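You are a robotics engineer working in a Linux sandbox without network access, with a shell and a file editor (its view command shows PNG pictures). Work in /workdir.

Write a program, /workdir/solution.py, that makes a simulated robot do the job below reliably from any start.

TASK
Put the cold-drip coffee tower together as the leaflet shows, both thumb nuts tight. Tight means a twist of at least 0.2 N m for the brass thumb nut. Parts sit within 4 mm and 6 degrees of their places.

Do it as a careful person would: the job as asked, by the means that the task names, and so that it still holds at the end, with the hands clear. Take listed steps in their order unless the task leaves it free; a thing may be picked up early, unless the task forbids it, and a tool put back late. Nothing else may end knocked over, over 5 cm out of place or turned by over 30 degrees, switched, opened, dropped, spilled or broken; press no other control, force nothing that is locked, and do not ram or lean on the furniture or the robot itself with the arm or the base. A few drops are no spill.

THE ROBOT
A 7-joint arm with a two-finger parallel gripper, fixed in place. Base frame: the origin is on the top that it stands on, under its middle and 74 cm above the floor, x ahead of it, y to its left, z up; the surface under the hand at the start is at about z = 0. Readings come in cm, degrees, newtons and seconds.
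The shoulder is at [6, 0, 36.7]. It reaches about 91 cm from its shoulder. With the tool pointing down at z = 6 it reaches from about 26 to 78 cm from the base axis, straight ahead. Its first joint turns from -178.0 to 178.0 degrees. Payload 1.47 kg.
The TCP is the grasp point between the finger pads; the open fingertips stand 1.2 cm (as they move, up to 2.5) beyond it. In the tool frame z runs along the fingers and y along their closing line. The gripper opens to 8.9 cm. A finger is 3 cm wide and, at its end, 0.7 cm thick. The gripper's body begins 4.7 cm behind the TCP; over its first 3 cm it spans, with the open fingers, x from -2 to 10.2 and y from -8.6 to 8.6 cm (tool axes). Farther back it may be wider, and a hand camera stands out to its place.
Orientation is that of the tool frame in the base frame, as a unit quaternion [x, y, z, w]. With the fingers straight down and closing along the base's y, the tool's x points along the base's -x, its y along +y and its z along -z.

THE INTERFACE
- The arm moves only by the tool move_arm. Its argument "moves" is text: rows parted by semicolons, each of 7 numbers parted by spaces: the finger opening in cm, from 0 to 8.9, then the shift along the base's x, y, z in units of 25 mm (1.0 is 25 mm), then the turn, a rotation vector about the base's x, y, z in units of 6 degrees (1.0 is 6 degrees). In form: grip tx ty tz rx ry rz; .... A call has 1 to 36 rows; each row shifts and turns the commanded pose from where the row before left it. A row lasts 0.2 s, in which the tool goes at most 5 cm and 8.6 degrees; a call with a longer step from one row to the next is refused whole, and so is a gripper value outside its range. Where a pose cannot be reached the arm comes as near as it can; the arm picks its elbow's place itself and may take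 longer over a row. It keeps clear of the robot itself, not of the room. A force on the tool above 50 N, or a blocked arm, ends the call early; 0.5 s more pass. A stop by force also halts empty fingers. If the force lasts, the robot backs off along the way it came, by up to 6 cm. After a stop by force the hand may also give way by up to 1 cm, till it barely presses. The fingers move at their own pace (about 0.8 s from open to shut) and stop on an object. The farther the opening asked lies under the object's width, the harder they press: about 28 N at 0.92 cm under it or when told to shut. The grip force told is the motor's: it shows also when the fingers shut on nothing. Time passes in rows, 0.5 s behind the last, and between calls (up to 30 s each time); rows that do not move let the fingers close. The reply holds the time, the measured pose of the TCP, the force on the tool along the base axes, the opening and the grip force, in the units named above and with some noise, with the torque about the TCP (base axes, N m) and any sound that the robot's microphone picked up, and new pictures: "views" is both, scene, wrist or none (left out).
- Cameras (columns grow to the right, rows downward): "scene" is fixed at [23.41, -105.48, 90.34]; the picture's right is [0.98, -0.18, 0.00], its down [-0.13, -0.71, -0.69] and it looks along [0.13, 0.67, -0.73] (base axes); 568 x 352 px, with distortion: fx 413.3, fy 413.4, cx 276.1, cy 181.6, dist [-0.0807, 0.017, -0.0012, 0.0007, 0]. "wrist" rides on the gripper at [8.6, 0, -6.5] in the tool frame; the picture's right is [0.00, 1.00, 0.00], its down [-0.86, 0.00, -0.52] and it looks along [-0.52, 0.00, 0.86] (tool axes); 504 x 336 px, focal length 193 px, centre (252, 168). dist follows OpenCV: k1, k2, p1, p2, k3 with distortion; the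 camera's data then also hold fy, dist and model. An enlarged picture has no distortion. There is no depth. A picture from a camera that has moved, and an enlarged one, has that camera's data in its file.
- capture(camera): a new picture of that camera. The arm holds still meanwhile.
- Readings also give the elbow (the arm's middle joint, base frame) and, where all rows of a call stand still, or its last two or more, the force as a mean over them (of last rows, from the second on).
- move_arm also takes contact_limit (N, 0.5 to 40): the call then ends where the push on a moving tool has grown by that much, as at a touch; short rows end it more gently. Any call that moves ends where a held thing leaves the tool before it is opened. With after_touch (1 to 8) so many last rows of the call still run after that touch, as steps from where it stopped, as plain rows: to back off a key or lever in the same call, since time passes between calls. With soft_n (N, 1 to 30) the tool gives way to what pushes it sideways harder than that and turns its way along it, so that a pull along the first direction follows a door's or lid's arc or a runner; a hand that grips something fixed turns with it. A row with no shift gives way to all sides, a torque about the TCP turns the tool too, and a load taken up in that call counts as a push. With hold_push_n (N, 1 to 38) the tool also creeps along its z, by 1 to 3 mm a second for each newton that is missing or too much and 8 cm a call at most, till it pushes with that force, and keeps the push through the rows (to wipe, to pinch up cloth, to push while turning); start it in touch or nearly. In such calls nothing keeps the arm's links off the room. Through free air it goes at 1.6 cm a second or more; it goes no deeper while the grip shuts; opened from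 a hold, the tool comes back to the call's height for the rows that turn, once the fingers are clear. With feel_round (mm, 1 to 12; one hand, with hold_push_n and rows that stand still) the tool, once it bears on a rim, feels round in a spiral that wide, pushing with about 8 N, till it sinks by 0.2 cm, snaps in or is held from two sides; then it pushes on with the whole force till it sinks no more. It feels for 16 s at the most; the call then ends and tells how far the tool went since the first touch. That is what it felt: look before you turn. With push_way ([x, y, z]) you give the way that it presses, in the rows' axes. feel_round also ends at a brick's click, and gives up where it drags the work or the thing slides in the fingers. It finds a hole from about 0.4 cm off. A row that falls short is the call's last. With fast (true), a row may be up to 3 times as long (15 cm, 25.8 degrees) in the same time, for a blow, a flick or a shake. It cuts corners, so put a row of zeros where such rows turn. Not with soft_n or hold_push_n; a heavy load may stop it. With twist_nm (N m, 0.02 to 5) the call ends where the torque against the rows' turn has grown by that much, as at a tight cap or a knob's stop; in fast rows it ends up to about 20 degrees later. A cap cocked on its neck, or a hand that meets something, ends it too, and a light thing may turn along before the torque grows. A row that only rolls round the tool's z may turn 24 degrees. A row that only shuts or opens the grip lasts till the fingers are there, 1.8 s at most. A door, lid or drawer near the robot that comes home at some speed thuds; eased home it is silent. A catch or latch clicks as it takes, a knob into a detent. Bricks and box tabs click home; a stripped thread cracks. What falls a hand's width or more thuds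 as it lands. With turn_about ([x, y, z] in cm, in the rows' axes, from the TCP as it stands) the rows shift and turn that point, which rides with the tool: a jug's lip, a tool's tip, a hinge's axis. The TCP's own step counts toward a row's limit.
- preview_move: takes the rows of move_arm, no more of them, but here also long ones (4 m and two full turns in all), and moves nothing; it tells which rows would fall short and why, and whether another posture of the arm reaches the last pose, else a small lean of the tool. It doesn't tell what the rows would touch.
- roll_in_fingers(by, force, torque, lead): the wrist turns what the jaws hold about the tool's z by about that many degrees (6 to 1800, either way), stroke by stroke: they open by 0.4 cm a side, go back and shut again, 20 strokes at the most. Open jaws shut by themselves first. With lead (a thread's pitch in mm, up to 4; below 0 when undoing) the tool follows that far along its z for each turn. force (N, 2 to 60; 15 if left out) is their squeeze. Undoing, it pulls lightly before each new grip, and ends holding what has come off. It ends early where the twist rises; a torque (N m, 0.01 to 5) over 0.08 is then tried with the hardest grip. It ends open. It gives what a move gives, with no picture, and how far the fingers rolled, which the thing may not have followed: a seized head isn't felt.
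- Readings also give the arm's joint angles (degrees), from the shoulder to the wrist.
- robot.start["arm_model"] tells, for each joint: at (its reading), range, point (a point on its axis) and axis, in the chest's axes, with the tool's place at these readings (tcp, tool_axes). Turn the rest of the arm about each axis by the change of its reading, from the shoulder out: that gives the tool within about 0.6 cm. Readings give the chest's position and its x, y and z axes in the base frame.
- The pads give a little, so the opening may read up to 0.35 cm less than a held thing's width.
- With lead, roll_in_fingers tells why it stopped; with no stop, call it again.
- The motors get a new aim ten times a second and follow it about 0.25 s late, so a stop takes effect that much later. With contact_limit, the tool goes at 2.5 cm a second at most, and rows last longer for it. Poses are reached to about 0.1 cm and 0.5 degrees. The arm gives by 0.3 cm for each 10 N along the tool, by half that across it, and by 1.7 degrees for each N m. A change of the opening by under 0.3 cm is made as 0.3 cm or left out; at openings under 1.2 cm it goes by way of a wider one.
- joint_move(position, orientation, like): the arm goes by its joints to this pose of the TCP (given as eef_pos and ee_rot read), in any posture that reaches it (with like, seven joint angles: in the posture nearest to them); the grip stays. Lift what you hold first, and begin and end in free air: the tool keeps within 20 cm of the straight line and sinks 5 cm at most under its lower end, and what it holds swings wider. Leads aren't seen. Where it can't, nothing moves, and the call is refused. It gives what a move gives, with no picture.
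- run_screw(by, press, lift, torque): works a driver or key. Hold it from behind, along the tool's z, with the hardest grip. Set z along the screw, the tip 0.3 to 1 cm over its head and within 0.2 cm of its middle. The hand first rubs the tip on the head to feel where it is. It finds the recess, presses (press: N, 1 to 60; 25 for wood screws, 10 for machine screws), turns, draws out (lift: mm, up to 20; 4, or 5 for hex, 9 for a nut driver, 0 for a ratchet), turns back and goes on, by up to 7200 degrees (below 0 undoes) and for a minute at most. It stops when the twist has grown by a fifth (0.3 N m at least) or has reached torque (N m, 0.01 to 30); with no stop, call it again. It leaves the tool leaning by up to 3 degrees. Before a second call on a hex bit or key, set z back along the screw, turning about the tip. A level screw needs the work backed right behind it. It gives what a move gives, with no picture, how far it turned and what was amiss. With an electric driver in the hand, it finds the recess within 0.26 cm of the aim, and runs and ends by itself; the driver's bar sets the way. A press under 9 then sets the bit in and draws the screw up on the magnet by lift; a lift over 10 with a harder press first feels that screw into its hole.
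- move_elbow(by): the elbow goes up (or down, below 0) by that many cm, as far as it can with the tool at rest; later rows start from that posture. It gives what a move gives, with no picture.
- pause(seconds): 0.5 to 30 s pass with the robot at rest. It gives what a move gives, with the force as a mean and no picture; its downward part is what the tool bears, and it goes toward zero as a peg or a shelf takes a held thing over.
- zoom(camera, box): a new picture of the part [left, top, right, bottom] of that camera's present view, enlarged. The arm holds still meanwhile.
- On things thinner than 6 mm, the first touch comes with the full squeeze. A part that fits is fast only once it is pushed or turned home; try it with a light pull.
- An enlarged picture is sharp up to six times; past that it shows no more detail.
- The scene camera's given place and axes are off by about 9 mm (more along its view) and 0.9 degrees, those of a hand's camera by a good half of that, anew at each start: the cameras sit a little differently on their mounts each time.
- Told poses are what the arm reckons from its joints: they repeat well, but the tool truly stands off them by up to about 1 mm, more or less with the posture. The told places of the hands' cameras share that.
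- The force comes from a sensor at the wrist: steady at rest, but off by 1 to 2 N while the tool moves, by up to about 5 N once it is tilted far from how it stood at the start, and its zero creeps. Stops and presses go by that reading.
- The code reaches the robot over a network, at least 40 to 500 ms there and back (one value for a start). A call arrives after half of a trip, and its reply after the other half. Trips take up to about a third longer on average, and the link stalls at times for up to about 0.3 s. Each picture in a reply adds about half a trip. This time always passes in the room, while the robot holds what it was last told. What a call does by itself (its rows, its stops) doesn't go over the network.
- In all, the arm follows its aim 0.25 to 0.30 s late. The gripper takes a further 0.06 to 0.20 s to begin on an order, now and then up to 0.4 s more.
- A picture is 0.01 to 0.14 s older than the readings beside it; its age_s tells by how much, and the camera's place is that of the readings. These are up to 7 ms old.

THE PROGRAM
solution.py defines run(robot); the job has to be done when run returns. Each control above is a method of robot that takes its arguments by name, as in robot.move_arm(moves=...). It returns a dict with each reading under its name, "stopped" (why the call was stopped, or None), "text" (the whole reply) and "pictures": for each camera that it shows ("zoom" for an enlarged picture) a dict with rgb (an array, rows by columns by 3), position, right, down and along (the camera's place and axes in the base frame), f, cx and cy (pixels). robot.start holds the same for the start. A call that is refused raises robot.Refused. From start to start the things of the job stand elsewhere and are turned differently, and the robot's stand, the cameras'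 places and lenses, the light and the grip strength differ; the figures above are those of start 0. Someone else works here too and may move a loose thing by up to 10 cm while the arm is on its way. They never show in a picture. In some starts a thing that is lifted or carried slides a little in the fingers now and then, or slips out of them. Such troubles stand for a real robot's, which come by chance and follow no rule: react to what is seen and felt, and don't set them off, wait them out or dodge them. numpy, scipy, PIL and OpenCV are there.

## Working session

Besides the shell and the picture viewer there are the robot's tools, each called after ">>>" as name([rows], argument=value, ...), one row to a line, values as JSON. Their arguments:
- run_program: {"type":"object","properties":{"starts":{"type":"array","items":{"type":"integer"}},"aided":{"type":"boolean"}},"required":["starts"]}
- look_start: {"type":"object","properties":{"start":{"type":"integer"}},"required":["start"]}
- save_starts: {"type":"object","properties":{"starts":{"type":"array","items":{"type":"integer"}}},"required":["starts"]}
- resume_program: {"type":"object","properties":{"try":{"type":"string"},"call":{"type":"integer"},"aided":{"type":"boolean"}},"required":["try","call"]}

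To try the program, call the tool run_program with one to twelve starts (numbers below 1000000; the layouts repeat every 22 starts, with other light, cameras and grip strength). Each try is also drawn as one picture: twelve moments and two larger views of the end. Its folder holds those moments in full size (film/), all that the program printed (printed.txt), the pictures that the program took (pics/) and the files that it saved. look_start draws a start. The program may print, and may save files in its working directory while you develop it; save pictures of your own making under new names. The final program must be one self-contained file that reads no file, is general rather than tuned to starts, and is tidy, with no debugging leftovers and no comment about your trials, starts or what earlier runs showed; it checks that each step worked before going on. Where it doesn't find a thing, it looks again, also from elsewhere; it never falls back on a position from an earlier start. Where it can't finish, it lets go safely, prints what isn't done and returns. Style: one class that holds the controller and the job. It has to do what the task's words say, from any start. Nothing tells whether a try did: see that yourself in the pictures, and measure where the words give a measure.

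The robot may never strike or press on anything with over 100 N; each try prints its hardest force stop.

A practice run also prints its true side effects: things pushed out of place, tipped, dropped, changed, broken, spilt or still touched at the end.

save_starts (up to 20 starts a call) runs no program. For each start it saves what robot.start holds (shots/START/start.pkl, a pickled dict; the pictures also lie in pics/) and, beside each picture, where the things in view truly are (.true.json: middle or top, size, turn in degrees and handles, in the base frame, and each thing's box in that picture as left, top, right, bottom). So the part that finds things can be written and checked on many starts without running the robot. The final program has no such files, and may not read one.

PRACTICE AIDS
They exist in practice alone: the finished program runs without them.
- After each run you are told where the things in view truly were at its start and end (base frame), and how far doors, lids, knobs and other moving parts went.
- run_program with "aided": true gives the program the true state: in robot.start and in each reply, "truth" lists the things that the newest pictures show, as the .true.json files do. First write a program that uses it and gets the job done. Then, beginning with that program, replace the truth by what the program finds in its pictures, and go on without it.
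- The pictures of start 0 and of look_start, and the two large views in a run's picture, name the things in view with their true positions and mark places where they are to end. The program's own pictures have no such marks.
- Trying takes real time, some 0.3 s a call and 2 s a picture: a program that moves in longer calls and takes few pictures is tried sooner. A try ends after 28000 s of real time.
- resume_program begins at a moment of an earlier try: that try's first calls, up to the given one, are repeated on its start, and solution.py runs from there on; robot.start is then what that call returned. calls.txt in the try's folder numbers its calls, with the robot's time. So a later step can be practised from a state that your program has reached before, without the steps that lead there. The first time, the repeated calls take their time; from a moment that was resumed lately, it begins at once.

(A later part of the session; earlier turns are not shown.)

```bash
cd /workdir && ls && wc -l src/*.py dev/*.py && cat dev/hook.py && cat dev/build.py && cat dev/sum.sh
```

```text
dev
pics
runs
shots
solution.py
src
src_v3
start0
v
   139 src/c_find.py
    18 src/c_head.py
   215 src/c_job.py
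   155 src/c_look.py
   157 src/c_motion.py
    59 src/c_plan.py
   116 src/c_vision.py
   230 src/geo.py
   152 src/hand.py
   100 src/job.py
  1341 dev/all.py
     7 dev/build.py
    79 dev/bundle.py
    25 dev/dims.py
    43 dev/exp1.py
    12 dev/fv.py
    15 dev/fz.py
    82 dev/hook.py
    32 dev/kin.py
    50 dev/lib0.py
    14 dev/mont.py
    27 dev/ov.py
    22 dev/plan.py
    12 dev/stats.py
    20 dev/t_find.py
    15 dev/t_held.py
     4 dev/t_ik.py
    17 dev/t_null.py
    14 dev/t_p2.py
    12 dev/t_pl.py
    34 dev/t_plan.py
    24 dev/t_st.py
    16 dev/t_v.py
    25 dev/vt.py
    19 dev/x_arm.py
    17 dev/x_dims.py
    21 dev/x_jm.py
    12 dev/x_torque.py
  3352 total
# development instrumentation, appended to the program by build.py
import pickle as _pk, time as _time, traceback as _tb, os as _os, json as _json
_NAMES={'coffee tower stand':'stand','clear beaker':'beaker','dark shelf':'dark shelf','amber grounds cup':'cup','coffee filter':'filter','pale shelf':'pale shelf','blue water tank':'tank','wooden tank lid':'lid','brass drip valve':'valve','brass thumb nut':'nut','wooden valve holder':'holder'}
class _Proxy:
    def __init__(s,robot,n=0): s._r=robot; s.n=n; s.start=robot.start; s.Refused=robot.Refused; s.log=open('log.txt','w'); s.truth=robot.start.get('truth'); s.t0=_time.time(); s.raw=open('raw.txt','w'); s.pic=None
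    def __getattr__(s,name):
        def f(**kw):
            s.n+=1
            try: r=getattr(s._r,name)(**kw)
            except s._r.Refused as e:
                s.say('REFUSED',name,e); raise
            if r.get('truth'): s.truth=r['truth']
            a={k:(v if k!='moves' else f'{v.count(";")+1} rows {v.split(";")[-1]}') for k,v in kw.items()}
            print(s.n,name,a,{k:r.get(k) for k in ('time','eef_pos','contact_force','moment','gripper_width','gripper_force','joint angles','stopped') if r.get(k) is not None},r['text'] if name in('roll_in_fingers',) or 'sound' in r['text'] or 'would fall short' in r else '',file=s.raw,flush=True)
            if r.get('stopped'): s.say('  stopped:',name,r['stopped'].replace('the force on the tool changed by as much as was asked','touch')[:70].split(';')[0],r['eef_pos'])
            if name=='roll_in_fingers': s.say('  roll',r['fingers rolled'],r['eef_pos'])
            for k in r:
                if 'sound' in k or 'heard' in k: s.say('  SOUND',r[k])
            if 'would fall short' in r: s.say('  short:',r['text'][:260].replace('\n',' '))
            return r
        return f
    def say(s,*a): print(f'[{s.n} {_time.time()-s.t0:.0f}s]',*a,file=s.log,flush=True)
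def _f(a,d=2): return '['+' '.join(f'{v:.{d}f}' for v in np.ravel(a))+']'
def _wrap(name,after):
    orig=getattr(TowerBuilder,name,None)
    if orig is None: return
    def f(self,*a,**k):
        old=Record(parts=dict(self.parts),in_hand=self.in_hand,tool=self.tool,t=_time.time(),held=self.held)
        r=orig(self,*a,**k); m=after(self,old,r,*a,**k)
        if m: self.robot.say(name,m)
        return r
    setattr(TowerBuilder,name,f)
def _state(s): return {k:v for k,v in s.__dict__.items() if k not in('robot','reading')}
def _ck(s,tag): _pk.dump((s.robot.n,_state(s)),open(f'ck_{s.robot.n}_{tag.replace(" ","")}.pkl','wb'))
_ref=TowerBuilder.refine
def _refine(s,name,place,views,freedom,*a,**k):
    r=_ref(s,name,place,views,freedom,*a,**k); s.robot.last=r
    if len(views)<=3 and views and views[-1].f>200:
        _os.makedirs('fit',exist_ok=True)
        vs=[Record(**{**v.__dict__,'image':cv2.imencode('.png',v.image.astype(np.uint8))[1],'fields':{}}) for v in views]
        _pk.dump(dict(name=name,start=place,place=r[0],share=r[1],views=vs,freedom=freedom,state=_state(s),truth=s.robot.truth),open(f'fit/{s.robot.n:04d}_{name.replace(" ","")}.pkl','wb'))
    return r
TowerBuilder.refine=_refine
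_fc=TowerBuilder.find_clutter
def _clut(s,views):
    _pk.dump((s.robot.start.get('truth'),_state(s),[Record(**{**v.__dict__,'image':v.image.astype(np.uint8),'fields':{}}) for v in views]),open('survey.pkl','wb')); return _fc(s,views)
TowerBuilder.find_clutter=_clut
_wrap('survey',lambda s,o,r:(_ck(s,'survey'),f'lens {_f(twist_between(LENS,s.lens))} missing {set(STEPS)-set(s.parts)} clutter {len(s.clutter)}')[1])
_wrap('choose_grasp',lambda s,o,r,n,*a,**k:f'{n} cost {r.cost:.1f} {_time.time()-o.t:.0f}s '+(f'pick {_f(to_polar(r.place@r.grip),0)} put {_f(to_polar(r.target@r.grip),0)} grip {_f(r.grip[:3,3],1)}' if np.isfinite(r.cost) else ''))
def _ins(s,o,r,n,*a):
    t=twist_between(o.parts[n],s.parts[n]); e=_terr(s,n,s.parts[n])
    if a or e or s.robot.last[1]<.65 or np.abs(t[:3]).max()>.25: return f'{n} {r} q{s.robot.last[1]:.2f} {_f(t[[0,1,5]])}{e}'
_wrap('inspect',_ins)
_wrap('relocate',lambda s,o,r,n,*a:f'{n} {_f(s.parts[n][:3,3])}')
def _terr(s,n,T):
    c=carry(T,[[0,0,{'valve':4.35,'lid':1.0}.get(n,shape_of(n).height/2)]])[0]; ts=[t for t in s.robot.truth or [] if _NAMES.get(t['name'])==kind_of(n)]
    if not ts: return ''
    t=min(ts,key=lambda t:np.linalg.norm(t['centre']-c)); e=c-t['centre']; ti=np.degrees(np.arccos(min(T[2,2],1)))-t.get('tilt',0)
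    return f' TRUTH-ERR {_f(e,1)} tilt {ti:.0f}' if np.abs(e).max()>.25 or abs(ti)>2.5 else ''
def _mh(s,o,r,*a,**k):
    t=twist_between(o.in_hand,s.in_hand); e=_terr(s,s.held,r)
    if e or s.robot.last[1]<.65 or np.abs(t[:3]).max()>.15 or np.abs(t[3:]).max()>1: return f'q{s.robot.last[1]:.2f} {_f(t)} w{s.reading["gripper_width"]}{e}'
_wrap('measure_held',_mh)
_wrap('find_tower',lambda s,o,r:_f(twist_between(o.parts['stand'],s.parts['stand'])))
_wrap('take',lambda s,o,r,n,*a:f'{n} {r} F{s.reading["gripper_force"]}' if not r or n=='beaker' else '')
_wrap('let_go',lambda s,o,r,p,*a,**k:f'{o.held} at {_f(twist_between(p,o.tool@o.in_hand))}')
_wrap('check',lambda s,o,r,n,*a,**k:f'{n} {r if not isinstance(r,tuple) else ""} q{s.robot.last[1]:.2f} {_f(twist_between(o.parts[n],s.robot.last[0]))}')
_wrap('align',lambda s,o,r,g:f'{_f(twist_between(g,r))} j {_f(s.reading["joint angles"],0)}')
_fit=TowerBuilder.fit
def _fit2(s,name):
    _ck(s,name); s.robot.say('=====',name,'t',s.reading['time']); return _fit(s,name)
TowerBuilder.fit=_fit2
_ti=Trouble.__init__
def _tinit(e,*a): _ti(e,*a); _P and _P[0].say('TROUBLE',*a)
Trouble.__init__=_tinit; _P=[]
def run(robot):
    b=TowerBuilder(_Proxy(robot)); _P[:]=[b.robot]
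    if robot.start.get('time',0)>0:
        b.robot.n,st=_pk.load(open(open('/workdir/dev/resume').read().strip(),'rb')); b.__dict__.update(st); b.aim=st.get('aim',b.tool)
    try: b.build()
    except Exception: b.robot.say(_tb.format_exc()); _ck(b,'crash')
    b.robot.say('END',b.done,'t',b.reading['time'])
import sys
ORDER=('geo','hand','job','c_head','c_motion','c_vision','c_find','c_look','c_plan','c_job')
s=''.join(open(f'/workdir/src/{n}.py').read() for n in ORDER)
if sys.argv[1:]!=['final']:
    s+='\n'+open('/workdir/dev/hook.py').read()
    for f in sys.argv[1:]: s+='\n'+open(f).read()
open('/workdir/solution.py','w').write(s)
#!/bin/bash
# sum.sh RUN [from-pattern]: the log without routine lines
for d in /workdir/runs/$1*; do echo "## $(basename $d)"; sed -n "/${2:-.}/,\$p" $d/log.txt | grep -v "^  File\|^    \|Traceback\|^$" | sed -e 's/ -\?0\.00/ 0/g; s/^\[\([0-9]*\) [0-9]*s\]/\1/; s/move_arm stopped in //' | cut -c1-${W:-150}; done
```

```bash
cd /workdir && cat src/geo.py src/hand.py src/job.py
```

```text
import functools
import itertools
from types import SimpleNamespace as Record

import cv2
import numpy as np
from scipy import ndimage
from scipy.spatial import ConvexHull, cKDTree
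from scipy.spatial.transform import Rotation

# Lengths are in cm and angles in degrees. A pose is a 4 x 4 matrix.
EX, EY, EZ = np.eye(3)


def shape(solids, rims=(), walls=(), frames=(), glass=()):
    """A part in its own frame: origin under its middle, z up, x along it.

    solids and glass: (x, z0, z1, half length or radius, half width or 0 for a cylinder)
    rims: circles (x, z, radius); walls: sides of cylinders or cones (x, z0, z1, radius[, top radius]);
    frames: level rectangles (z, half length, half width)
    """
    return Record(opaque=list(solids), solids=list(solids) + list(glass), rims=list(rims), walls=list(walls),
                  frames=list(frames), height=max(s[2] for s in list(solids) + list(glass)))


def shelf(end_hole):
    return shape([(0, 0, 1.4, 8.7, 2.8)], [(0, 1.39, 1.85)] + [(x, 1.39, end_hole) for x in POSTS],
                 frames=[(1.38, 8.7, 2.79), (0, 8.7, 2.79)])


def vessel(radius, top):
    return shape([(0, 0, 2.6, 1.7, 0)], [(0, top, radius), (0, top, radius - 0.22), (0, 2.75, radius), (0, 2.96, 1.19)],
                 [(0, 2.8, top, radius)], glass=[(0, 2.6, top + 0.13, radius, 0)])


POSTS = (-6.8, 6.8)
POST_STEPS = ((2.3, 11.4, 0.95), (11.4, 21.4, 0.63), (21.4, 24.2, 0.39))
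SHAPES = {
    "stand": shape([(0, 0, 0.4, 9.8, 6.1), (0, 0.4, 2.3, 9.5, 5.8)]
                   + [(x, *step, 0) for x in POSTS for step in POST_STEPS],
                   [(0, 2.77, 3.47), (0, 2.71, 3.19)]
                   + [(x, z, r) for x in POSTS for z, r in ((11.38, 0.95), (21.38, 0.61), (24.17, 0.3))],
                   [(x, *step) for x in POSTS for step in POST_STEPS]),
    "beaker": shape([], [(0, 6.66, 2.9), (0, 6.66, 2.68), (0, 0.24, 2.9), (0, 0.6, 2.66)], [(0, 0.3, 6.6, 2.9)],
                    glass=[(0, 0, 6.8, 2.9, 0)]),
    "dark shelf": shelf(0.72),
    "cup": vessel(2.5, 7.28),
    "filter": shape([(0, 0, 0.26, 2.05, 0), (0, 0.26, 4.6, 0.25, 0), (0, 4.6, 6.0, 0.7, 0)],
                    [(0, 0.26, 2.04), (0, 5.85, 0.69), (0, 4.64, 0.7)], [(0, 0.3, 4.6, 0.25), (0, 4.7, 5.8, 0.7)]),
    "pale shelf": shelf(0.46),
    "nut": shape([(0, 0, 0.45, 0.9, 0), (0, 0.45, 1.6, 1.35, 0)], [(0, 1.6, 0.43), (0, 1.48, 1.32), (0, 0.53, 1.34)]),
    "tank": vessel(2.9, 9.06),
    "lid": shape([(0, 0, 0.7, 2.55, 0), (0, 0.7, 1.9, 2.9, 0)],
                 [(0, 1.78, 2.9), (0, 0.68, 2.9), (0, 1.88, 0.54), (0, 1.72, 0.4)], [(0, 0.7, 1.8, 2.9)]),
    "valve": shape([(0, 0.8, 7.1, 0.23, 0), (0, 7.1, 8.7, 1.1, 0), (0, 0, 0.8, 0.06, 0)],
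                   [(0, 0.02, 0.06), (0, 7.14, 1.08), (0, 8.64, 1.08)],
                   [(0, 0, 0.8, 0.06, 0.23), (0, 0.8, 7.1, 0.23), (0, 7.1, 8.7, 1.09)]),
    "holder": shape([(0, 0, 4.0, 2.6, 2.6)], [(0, 3.97, 0.38)], frames=[(3.96, 2.6, 2.6), (0, 2.6, 2.6)]),
}


def rotation(vectors):
    """The rotation matrices for rotation vectors (..., 3)."""
    flat = Rotation.from_rotvec(np.radians(vectors).reshape(-1, 3)).as_matrix()
    return flat.reshape(np.shape(vectors) + (3,))


def turn(axis, degrees):
    """The pose that turns about an axis through the origin; degrees may be an array."""
    return pose(np.zeros(3), rotation(np.multiply.outer(degrees, axis)))


def pose(position, axes=np.eye(3)):
    position = np.asarray(position, float)
    result = np.zeros(np.broadcast_shapes(position.shape[:-1], axes.shape[:-2]) + (4, 4))
    result[..., :3, :3], result[..., :3, 3], result[..., 3, 3] = axes, position, 1
    return result


def raised(frame, by):
    return pose(np.multiply.outer(by, EZ)) @ frame


def inverse(frame):
    return np.linalg.inv(frame)


def carry(frame, points):
    """Points (..., n, 3) taken from a frame's own axes into those that it is given in."""
    return np.asarray(points) @ np.swapaxes(frame[..., :3, :3], -1, -2) + frame[..., None, :3, 3]


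def nudge(frame, twist):
    """A pose shifted by twist[:3] and turned about its own origin by the rotation vector twist[3:]."""
    return pose(frame[..., :3, 3] + twist[..., :3], rotation(twist[..., 3:]) @ frame[..., :3, :3])


def twist_between(first, second):
    """The twist by which nudge takes the first pose to the second."""
    shift, spin = (second - first)[..., :3, 3], second[..., :3, :3] @ np.swapaxes(first[..., :3, :3], -1, -2)
    spin = Rotation.from_matrix(spin.reshape(-1, 3, 3)).as_rotvec(degrees=True)
    return np.concatenate([shift, spin.reshape(shift.shape)], axis=-1)


def unit(vectors):
    return vectors / (np.linalg.norm(vectors, axis=-1, keepdims=True) + 1e-12)


def circle(count):
    angle = np.linspace(0, 2 * np.pi, count, endpoint=False)
    return np.c_[np.cos(angle), np.sin(angle), 0 * angle]


def lack(value, wanted):
    return np.maximum(wanted - value, 0)


def depth_in(solid, points):
    """Signed distance from a solid of points given in its part's frame."""
    x, z0, z1, hx, hy = solid
    up = np.abs(points[..., 2] - (z0 + z1) / 2) - (z1 - z0) / 2
    if hy:
        sides = [np.abs(points[..., 0] - x) - hx, np.abs(points[..., 1]) - hy, up]
    else:
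        sides = [np.hypot(points[..., 0] - x, points[..., 1]) - hx, up]
    return np.sqrt(sum(np.maximum(s, 0) ** 2 for s in sides)) + np.minimum(np.maximum.reduce(sides), 0)


def hidden_by(solid, points, eye, grow):
    """Whether the solid lies between each point and the eye, all given in its part's frame."""
    x, z0, z1, hx, hy = solid
    start, way = points - [x, 0, (z0 + z1) / 2], eye - points + 1e-9
    half = np.array([hx, hy or hx, (z1 - z0) / 2]) + grow
    near, far = np.sort([(-half - start) / way, (half - start) / way], axis=0)
    enter, leave = np.maximum(near.max(axis=1), 0), np.minimum(far.min(axis=1), 1)
    if not hy:
        a, b = (way[:, :2] ** 2).sum(axis=1), (start * way)[:, :2].sum(axis=1)
        root = np.sqrt(np.maximum(b * b - a * ((start[:, :2] ** 2).sum(axis=1) - half[0] ** 2), 0))
        enter, leave = np.maximum(enter, (-b - root) / a), np.minimum(leave, (-b + root) / a)
    return leave > enter


def outline(model, eye, spacing):
    """Points along a part's edges as seen from the eye, and the edges' directions there."""
    points, ways = [], []

    def line(a, b):
        count = max(int(np.linalg.norm(np.subtract(b, a)) / spacing), 3)
        points.append(np.linspace(a, b, count + 2)[1:-1])
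        ways.append(np.tile(unit(np.subtract(b, a)), (count, 1)))

    for x, z, radius in model.rims:
        ring = circle(max(int(2 * np.pi * radius / spacing), 16))
        points.append([x, 0, z] + radius * ring)
        ways.append(np.cross(EZ, ring))
    for x, z0, z1, *radii in model.walls:
        off = np.hypot(eye[0] - x, eye[1])
        if off > 2 * radii[0]:
            for side in (-1, 1):
                angle = np.arctan2(eye[1], eye[0] - x) + side * np.arccos(radii[0] / off)
                out = np.array([np.cos(angle), np.sin(angle), 0])
                line([x, 0, z0] + radii[0] * out, [x, 0, z1] + radii[-1] * out)
    for z, hx, hy in model.frames:
        corners = [(hx, hy, z), (-hx, hy, z), (-hx, -hy, z), (hx, -hy, z)]
        for a, b in zip(corners, corners[1:] + corners[:1]):
            line(a, b)
    return np.concatenate(points), np.concatenate(ways)


def skin(solids, spacing):
    """Points on the tops and sides of solids."""
    points = []
    for x, z0, z1, hx, hy in solids:
        if hy:
            xs, ys = np.meshgrid(*(np.linspace(-h, h, int(2 * h / spacing) + 2) for h in (hx, hy)))
            top = np.c_[xs.ravel(), ys.ravel()]
            rim = top[(np.abs(top) == [hx, hy]).any(axis=1)]
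        else:
            rings = [r * circle(int(6.3 * r / spacing) + 3)[:, :2] for r in np.arange(hx, 0, -spacing)]
            top, rim = np.concatenate(rings), rings[0]
        points.append(np.c_[top, np.full(len(top), z1)] + x * EX)
        points += [np.c_[rim, np.full(len(rim), z)] + x * EX for z in np.arange(z0, z1 - 0.2, 1.5 * spacing)]
    return np.concatenate(points)


def sample(image, pixels):
    """The image read between its pixels; zero outside of it."""
    flat = (pixels.reshape(-1, pixels.shape[-2], 2) - 0.5).astype(np.float32)
    values = [cv2.remap(image, flat[i:i + 30000], None, cv2.INTER_LINEAR) for i in range(0, len(flat), 30000)]
    return np.concatenate(values).reshape(pixels.shape[:-1] + image.shape[2:])


def edge_field(image, blur, faint=1.5):
    """Edge directions as (cos, sin) of the doubled angle; the length nears 1 on any clear edge."""
    smooth = cv2.GaussianBlur(image, (0, 0), blur)
    gx, gy = (cv2.Sobel(smooth, -1, dx, 1 - dx, scale=blur / 8) for dx in (1, 0))
    energy = (gx * gx + gy * gy).mean(axis=2)
    level = energy + 0.5 * cv2.GaussianBlur(energy, (0, 0), 2 * blur) + faint ** 2
    return 1.3 * np.dstack([(gx * gx - gy * gy).mean(axis=2), 2 * (gx * gy).mean(axis=2)]) / level[..., None]


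def edge_peaks(image, pixels, normals, reach, length):
    """Across each edge point: the offsets at which the image has an edge of that length, and how clear each is."""
    offsets = np.arange(-reach - 3, reach + 3.1, 0.5)
    across = pixels[:, None] + offsets[:, None] * normals[:, None]
    along = (normals[:, ::-1] * [1, -1])[:, None]
    profile = np.mean([sample(image, across + step * along) for step in np.linspace(-0.5, 0.5, 5) * length], axis=0)
    slope = 2 * np.sqrt((ndimage.gaussian_filter1d(profile, 1.6, axis=1, order=1) ** 2).mean(axis=2)) + 1e-6
    before, here, after = slope[:, 5:-7], slope[:, 6:-6], slope[:, 7:-5]
    peak = (here > before) & (here >= after)
    exact = offsets[6:-6] + peak * 0.25 * (before - after) / np.minimum(before - 2 * here + after, -1e-6)
    rival = ndimage.maximum_filter1d(slope, 13, axis=1)[:, 6:-6]
    return exact, peak * here ** 2 / (here ** 2 + 2.5 ** 2) * here / rival


def highest(image, count):
    """Rows and columns of an image's highest peaks."""
    peaks = np.argwhere(image == ndimage.maximum_filter(image, 9))
    return peaks[np.argsort(-image[tuple(peaks.T)])[:count]]


def shape_of(name):
    return SHAPES[name.rstrip(" 12")]


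def grid(*spans):
    """All sums of multiples of the vectors in spans, each given as (vector, reach, step)."""
    ranges = [np.outer(np.arange(-round(reach / step), round(reach / step) + 1) * step, vector)
              for vector, reach, step in spans]
    return np.array([sum(parts) for parts in itertools.product(*ranges)])


SHOULDER = np.array([6, 0, 36.7])
DOWN = turn(EX, 180)
ACROSS = turn(EZ, 90)
LENS = pose([8.64, 0, -6.43]) @ turn(EY, -31.15) @ ACROSS
WIDE_F, WIDE_SIZE = 192.8, np.array([504, 336])
OPEN, HOVER = 8.9, 7.0
CELL, MAP_SIZE = 0.4, 320
LEVEL, UPWARD = np.eye(6)[[0, 1, 5]], np.eye(6)[2]
HAND_SOLIDS = [(0, -8, -4.7, 2.1, 5.0), (0, -15, -8, 3.4, 5.0), (0, -18, -15, 5.2, 0), (0, -28, -18, 4.2, 0),
               (-4.35, -11.8, -8.2, 1.15, 1.6), (9.05, -9.6, -6.4, 1.65, 1.25),
               (4.3, -14, -10.6, 0.8, 0.5), (5.8, -13, -9.5, 0.7, 0.5), (7.2, -12, -8.5, 0.7, 0.5)]

# The arm, from the shoulder out: each joint's offset from the one before, and its axis.
ARM = [(SHOULDER, EZ), (0 * EZ, EY), (29.3 * EZ, EZ), (5.25 * EX, EY), ((-7.76, 0, 34.25), EZ), (0 * EZ, EY),
       ((-7.6, 0, 9.71), EZ)]
JOINT_MIDDLE, JOINT_PLAY = np.array([0, 1, 0, 89, 0, 41.5, 0]), np.array([175, 117, 175, 92, 175, 136.5, 175])
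JOINT_LEVERS = np.array([1.1, 1.1, 0.5, 0.9, 0.4, 0.5, 0.2])  # about how far the hand goes for each degree
# Its links: the joint that carries each, its two ends in that joint's frame, and its radius.
LINKS = [(5, (0, 2, 0), (0, -5.5, 0), 4.2), (5, (0, 0, 0), (-7.6, 0, 0), 4.0), (4, (0, -5.5, 0), (0, 0, -12), 4.3),
         (4, (0, 0, -12), (0, 0, -26), 4.4), (3, (-7.76, 0, 20.25), (0, -6.5, 0), 4.8), (3, (0, 2.8, 0), (0, -6.5, 0), 4.8)]
WRIST_ROLLS = np.array([0, -45, 45, -100, 100])


def fingertip(opening):
    """How far the fingertips stand beyond the TCP at an opening."""
    return np.sqrt(5.5 ** 2 - (opening / 2 - 0.9) ** 2) - 3.0


def finger_solids(opening):
    """The fingers and their links, in the tool frame turned so that x runs along the closing line."""
    tip, half = fingertip(opening), opening / 2
    link, knuckle = (5.05 + 0.02 * opening - 0.0155 * opening ** 2) / 2, 4.2 + 0.26 * opening
    return [(side * (half + out), back, front, hx, hy) for side in (-1, 1)
            for out, back, front, hx, hy in ((0.35, tip - 3.9, tip, 0.35, 1.6), (1.0, tip - 3.9, tip - 0.9, 0.35, 0.85),
                                             (1.4, tip - 7.5, tip - 3.7, 1.5, 1.4),
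                                             (link, -knuckle - 4, 1.3 - knuckle, link, 1.4))]


def dot(first, second):
    return (first * second).sum(axis=-1, keepdims=True)


def swing(vectors, axes, degrees):
    """Vectors turned about axes that stand square to them."""
    return vectors * np.cos(np.radians(degrees)) + np.cross(axes, vectors) * np.sin(np.radians(degrees))


def angle_about(axes, first, second):
    return np.degrees(np.arctan2(dot(np.cross(first, second), axes), dot(first, second)))[..., 0]


def elbow_for(flange, along, pivot):
    """The arm whose sixth axis is pivot, with the elbow as little swivelled from straight up as that allows."""
    wrist = flange + 7.6 * np.cross(pivot, along)
    span = np.linalg.norm(wrist - SHOULDER, axis=-1, keepdims=True)
    out, level = (wrist - SHOULDER) / span, unit(np.cross(EZ, wrist - SHOULDER))
    dip = np.degrees(np.arccos(np.clip((35.12 ** 2 + span ** 2 - 29.77 ** 2) / (2 * 35.12 * span), -1, 1)))
    under, beside = dot(np.cross(level, out), pivot), dot(level, pivot)
    sine = dot(out, pivot) / np.tan(np.radians(dip + 12.75)) / np.hypot(under, beside)
    swivel = np.degrees(np.arctan2(under, beside) + np.arcsin(np.clip(sine, -1, 1)))
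    side = swing(level, out, -swivel)
    lower = swing(out, side, dip)
    return Record(wrist=wrist, elbow=wrist - 35.12 * lower, forearm=swing(lower, side, 12.75), side=side,
                  spare=64.89 - span[..., 0], swivel=(np.abs(swivel) + 3000 * np.maximum(np.abs(sine) - 1, 0))[..., 0])


def posture(tools, roll=0):
    """The arm for tool poses (joint angles, swivel, reach to spare) that keeps the elbow up and the wrist near a roll."""
    along = tools[..., :3, 2]
    flange = tools[..., :3, 3] - 24.68 * along
    plain = unit(np.cross(np.cross(along, np.cross(EZ, flange - SHOULDER)), along))
    rolls = np.linspace(-90, 90, 37).reshape(-1, *[1] * along.ndim)
    trial = elbow_for(flange, along, swing(plain, along, rolls))
    cost = (trial.swivel ** 2 + (60 * np.maximum(0.3 - trial.spare, 0)) ** 2 + (0.6 * (rolls[..., 0] - roll)) ** 2)[..., None]
    weights = np.exp((cost.min(axis=0) - cost) / 60)
    pivot = swing(plain, along, (weights * rolls).sum(axis=0) / weights.sum(axis=0))
    arm = elbow_for(flange, along, pivot)
    upper = swing(unit(arm.elbow - SHOULDER), arm.side, -10.16)
    hinge = np.cross(EZ, upper)
    hinge = unit(hinge * np.sign(dot(hinge, arm.side)) + 0.005 * arm.side * [1, 1, 0])
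    arm.joints = np.stack([angle_about(EZ, EY, hinge), angle_about(hinge, EZ, upper), angle_about(upper, hinge, arm.side),
                           angle_about(arm.side, upper, -arm.forearm) + 180, angle_about(arm.forearm, arm.side, pivot),
                           angle_about(pivot, arm.forearm, along), angle_about(along, -pivot, tools[..., :3, 1])], axis=-1)
    return arm


def arm_frames(joints):
    """The frames of the arm's seven joints and, last, that of the tool."""
    frames = [np.eye(4)]
    for (offset, axis), angle in zip(ARM, np.moveaxis(joints, -1, 0)):
        frames.append(frames[-1] @ pose(offset) @ turn(axis, angle))
    return frames[1:] + [frames[-1] @ pose(14.97 * EZ) @ turn(EZ, 180)]


def track(joints, tools):
    """The joint angles for nearby tool poses, by the least motion of the joints, as the arm itself goes there."""
    *frames, tool = arm_frames(joints)
    axes = np.stack([frame[..., :3, :3] @ axis for frame, (_, axis) in zip(frames, ARM)], axis=-2)
    levers = np.stack([(tool - frame)[..., :3, 3] for frame in frames], axis=-2)
    effects = np.concatenate([np.radians(np.cross(axes, levers)), axes], axis=-1)
    pull = np.linalg.solve(np.swapaxes(effects, -1, -2) @ effects + 1e-5 * np.eye(6), twist_between(tool, tools)[..., None])
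    return joints + (effects @ pull)[..., 0]


def arm_gap(joints, cloud):
    """How near the arm's links come to a cloud of points, and to the table."""
    frames, tree, gaps = arm_frames(joints), cKDTree(cloud), []
    for joint, first, second, radius in LINKS:
        centres = carry(frames[joint], np.linspace(first, second, int(np.linalg.norm(np.subtract(second, first)) / 2) + 2))
        gaps.append(np.minimum(tree.query(centres, distance_upper_bound=9)[0], centres[..., 2]).min(axis=-1) - radius)
    return np.minimum(np.min(gaps, axis=0), 4)


def joint_play(joints):
    return (JOINT_PLAY - np.abs(joints - JOINT_MIDDLE)).min(axis=-1)


def to_polar(tool):
    """A tool pose as radius, bearing, height, lean (two angles) and spin about the arm's first axis."""
    x, y, z = tool[:3, 3] - SHOULDER * [1, 1, 0]
    bearing = np.degrees(np.arctan2(y, x))
    local = turn(EZ, -bearing) @ tool @ DOWN
    lean = unit(np.cross(EZ, local[:3, 2])) * np.degrees(np.arccos(np.clip(local[2, 2], -1, 1)))
    upright = turn(lean, -1) @ local
    return np.array([np.hypot(x, y), bearing, z, *lean[:2], angle_about(EZ, EX, upright[:3, 0])])


def from_polar(polar):
    radius, bearing, z, lean_x, lean_y, spin = np.moveaxis(np.asarray(polar, float), -1, 0)
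    offset = pose(np.stack([radius, 0 * z, z], axis=-1))
    lean = turn(np.stack([lean_x, lean_y, 0 * z], axis=-1), 1)
    return pose(SHOULDER * [1, 1, 0]) @ turn(EZ, bearing) @ offset @ lean @ turn(EZ, spin) @ DOWN


def without_repeats(stations):
    """Stations of the joints, less those on the way that hardly differ from the first or the last."""
    ends = np.array([stations[0], stations[-1]])
    between = [station for station in stations[1:-1] if np.linalg.norm((ends - station) * JOINT_LEVERS, axis=1).min() > 2]
    return [ends[0], *between, ends[1]]


def sweep(stations, step):
    """Joint angles along straight lines between stations, the hand going about so far from each to the next."""
    steps = [stations[0]]
    for first, second in zip(stations, stations[1:]):
        count = int(np.linalg.norm((second - first) * JOINT_LEVERS) / step) + 1
        steps += list(np.linspace(first, second, count + 1)[1:])
    return np.array(steps)




def kind(tint, period=0, width=0, low=0, band=(0, 0), offsets=(0,), entry=0, drop=0):
    """How a part looks and is handled.

    tint: its colour against the table; period: the turn after which it looks the same, 0 if round;
    width: between the pads; low: the pads' lowest point; band: the heights by which they hold it;
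    offsets: where along it they may do so; entry: how far over its seat it first meets the tower;
    drop: how far over its seat it is let go, where the hand has no room farther down
    """
    return Record(tint=np.array(tint), period=period, width=width, low=low, band=band, offsets=offsets,
                  entry=entry, drop=drop)


ALONG_SHELF = (0, -1.3, 1.3, -2.65, 2.65, -4.5, 4.5, -6.5, 6.5)
KINDS = {
    "stand": kind((-0.3, 0.2, -0.1), 180),
    "beaker": kind((0.2, -0.14, 0.06), 0, 5.8, 3.8, (3.8, 6.8), entry=0.4),
    "dark shelf": kind((-0.37, 0.23, -0.13), 180, 5.6, 0.25, (0, 1.4), ALONG_SHELF, 12.8, 1.0),
    "cup": kind((-0.37, 0.35, -0.55), 0, 5.0, 4.4, (4.4, 7.4), entry=2.6),
    "filter": kind((0.37, -0.05, 0.04), 0, 1.4, 4.75, (4.5, 6.0), entry=4.5),
    "pale shelf": kind((0.47, 0.13, -0.12), 180, 5.6, 0.25, (0, 1.4), ALONG_SHELF, 2.8),
    "nut": kind((0.15, 0.17, -0.62), 0, 2.7, 0.35, (0.45, 1.6), entry=1.4, drop=0.8),
    "tank": kind((-0.3, -0.4, 0.38), 0, 5.8, 6.0, (6.0, 9.2), entry=2.6),
    "lid": kind((-0.33, 0.22, -0.11), 0, 5.8, 0.8, (0.7, 1.9), entry=0.7),
    "valve": kind((-0.3, 0.15, -0.47), entry=7.1, drop=2.2),
    "holder": kind((0.55, 0.12, -0.11), 90),
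}
LEAD = 1.25  # of the studs' thread, in mm
VALVE_LYING = pose(0.15 * EZ) @ turn(EY, 83)
# Where the lying valve can be held, by its knob or its needle: cost, width, the pads' lowest point, distance from the tip.
VALVE_HOLDS = ((0, 2.2, 0.2, 8), (3, 2.2, 0.55, 8), (6, 0.46, 0.15, 5), (7, 0.46, 0.15, 3.6), (9, 0.46, 0.15, 2.4))
# The leaflet's order: each part, what it goes onto, and its seat there.
STEPS = {
    "beaker": ("stand", (0, 0, 2.4)),
    "dark shelf": ("stand", (0, 0, 11.4)),
    "cup": ("dark shelf", (0, 0, -1.2)),
    "filter": ("cup", (0, 0, 3.0)),
    "pale shelf": ("stand", (0, 0, 21.4)),
    "nut 1": ("stand", (POSTS[0], 0, 22.8)),
    "nut 2": ("stand", (POSTS[1], 0, 22.8)),
    "tank": ("pale shelf", (0, 0, -1.2)),
    "lid": ("tank", (0, 0, 8.5)),
    "valve": ("lid", (0, 0, -5.2)),
}
# Where the hand looks from, round by round: radius, bearing from the work toward its open side, lean outward, spin.
SURVEY_ROUNDS = (
    [(38, 72, 10, 0), (45, 58, 10, 0), (38, 44, 10, 0), (45, 30, 10, 0), (38, 16, 10, 0), (45, 3, 10, 0), (38, -11, 10, 0),
     (64, -12, 31, 0), (71, -4, 31, 0), (64, 4, 31, 0), (71, 12, 31, 0), (64, 22, 31, 0)],
    [(45, 95, 0, 0), (36, 80, 0, 0), (50, 60, 0, 60), (55, 35, 0, 60), (36, 20, 0, -60), (44, -18, 15, 0),
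     (60, -5, 0, 90), (76, 5, 40, 0), (62, 15, 0, -90)],
)
OWN_BODY = np.concatenate([skin([(0, 7, 10, 13.6, 17.3)], 1.3) + 4.2 * EY,
                           skin([(0, 0, 7, 11, 0), (6, 10, 28, 6.3, 0), (6, 28, 44, 10, 0)], 2.5),
                           skin([(-10.5, 10, 70, 2.5, 0)], 2.5) + 17 * EY])


def kind_of(name):
    return KINDS[name.rstrip(" 12")]


def turns_of(name):
    """The turns about a part's own axis that leave it as it is."""
    return turn(EZ, np.arange(0, 360, kind_of(name).period or 12))


def rises_of(name):
    """Heights over its seat through which a part is lowered."""
    part = kind_of(name)
    return np.unique([part.drop, *np.arange(part.drop, part.entry, 3), part.entry + 2])


def pinch(width, low, band, pitch):
    """The tool's pose, leaning by pitch, whose pads reach down to low and bear evenly on a band of heights at x = 0."""
    frame = turn(EY, pitch) @ DOWN
    pad = carry(frame, grid((EX, 1.6, 0.1), (EZ, 1.9, 0.1)) + (fingertip(width) - 1.9) * EZ)
    rise = low - pad[:, 2].min()
    return pose([-pad[(pad[:, 2] + rise >= band[0]) & (pad[:, 2] + rise <= band[1]), 0].mean(), 0, rise]) @ frame


@functools.cache
def grips_for(name):
    """Ways to hold a part, the plainest first: what each costs, its width, and the tool's pose in the part's frame."""
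    part, grips = kind_of(name), []
    for pitch in range(-60, 31, 10):
        if name == "valve":
            for cost, width, low, along in VALVE_HOLDS:
                hold = pinch(width, low, (0.9, 1.3) if width > 1 else (0.3, 0.8), pitch)
                grips += [Record(cost=cost + awkward, width=width,
                                 pose=inverse(VALVE_LYING) @ pose(along * EX) @ turn(EZ, facing) @ hold)
                          for facing, awkward in ((180, ((pitch + 40) / 25) ** 2), (0, 3 + abs(pitch) / 20))]
        else:
            grips += [Record(cost=abs(pitch) / 20 + (pitch > 0) + offset ** 2 / 15, width=part.width,
                             pose=pose(offset * EX) @ pinch(part.width, part.low, part.band, pitch))
                      for offset in part.offsets]
    return sorted(grips, key=lambda grip: grip.cost)


class Trouble(Exception):
    """A step did not go as it should."""
```

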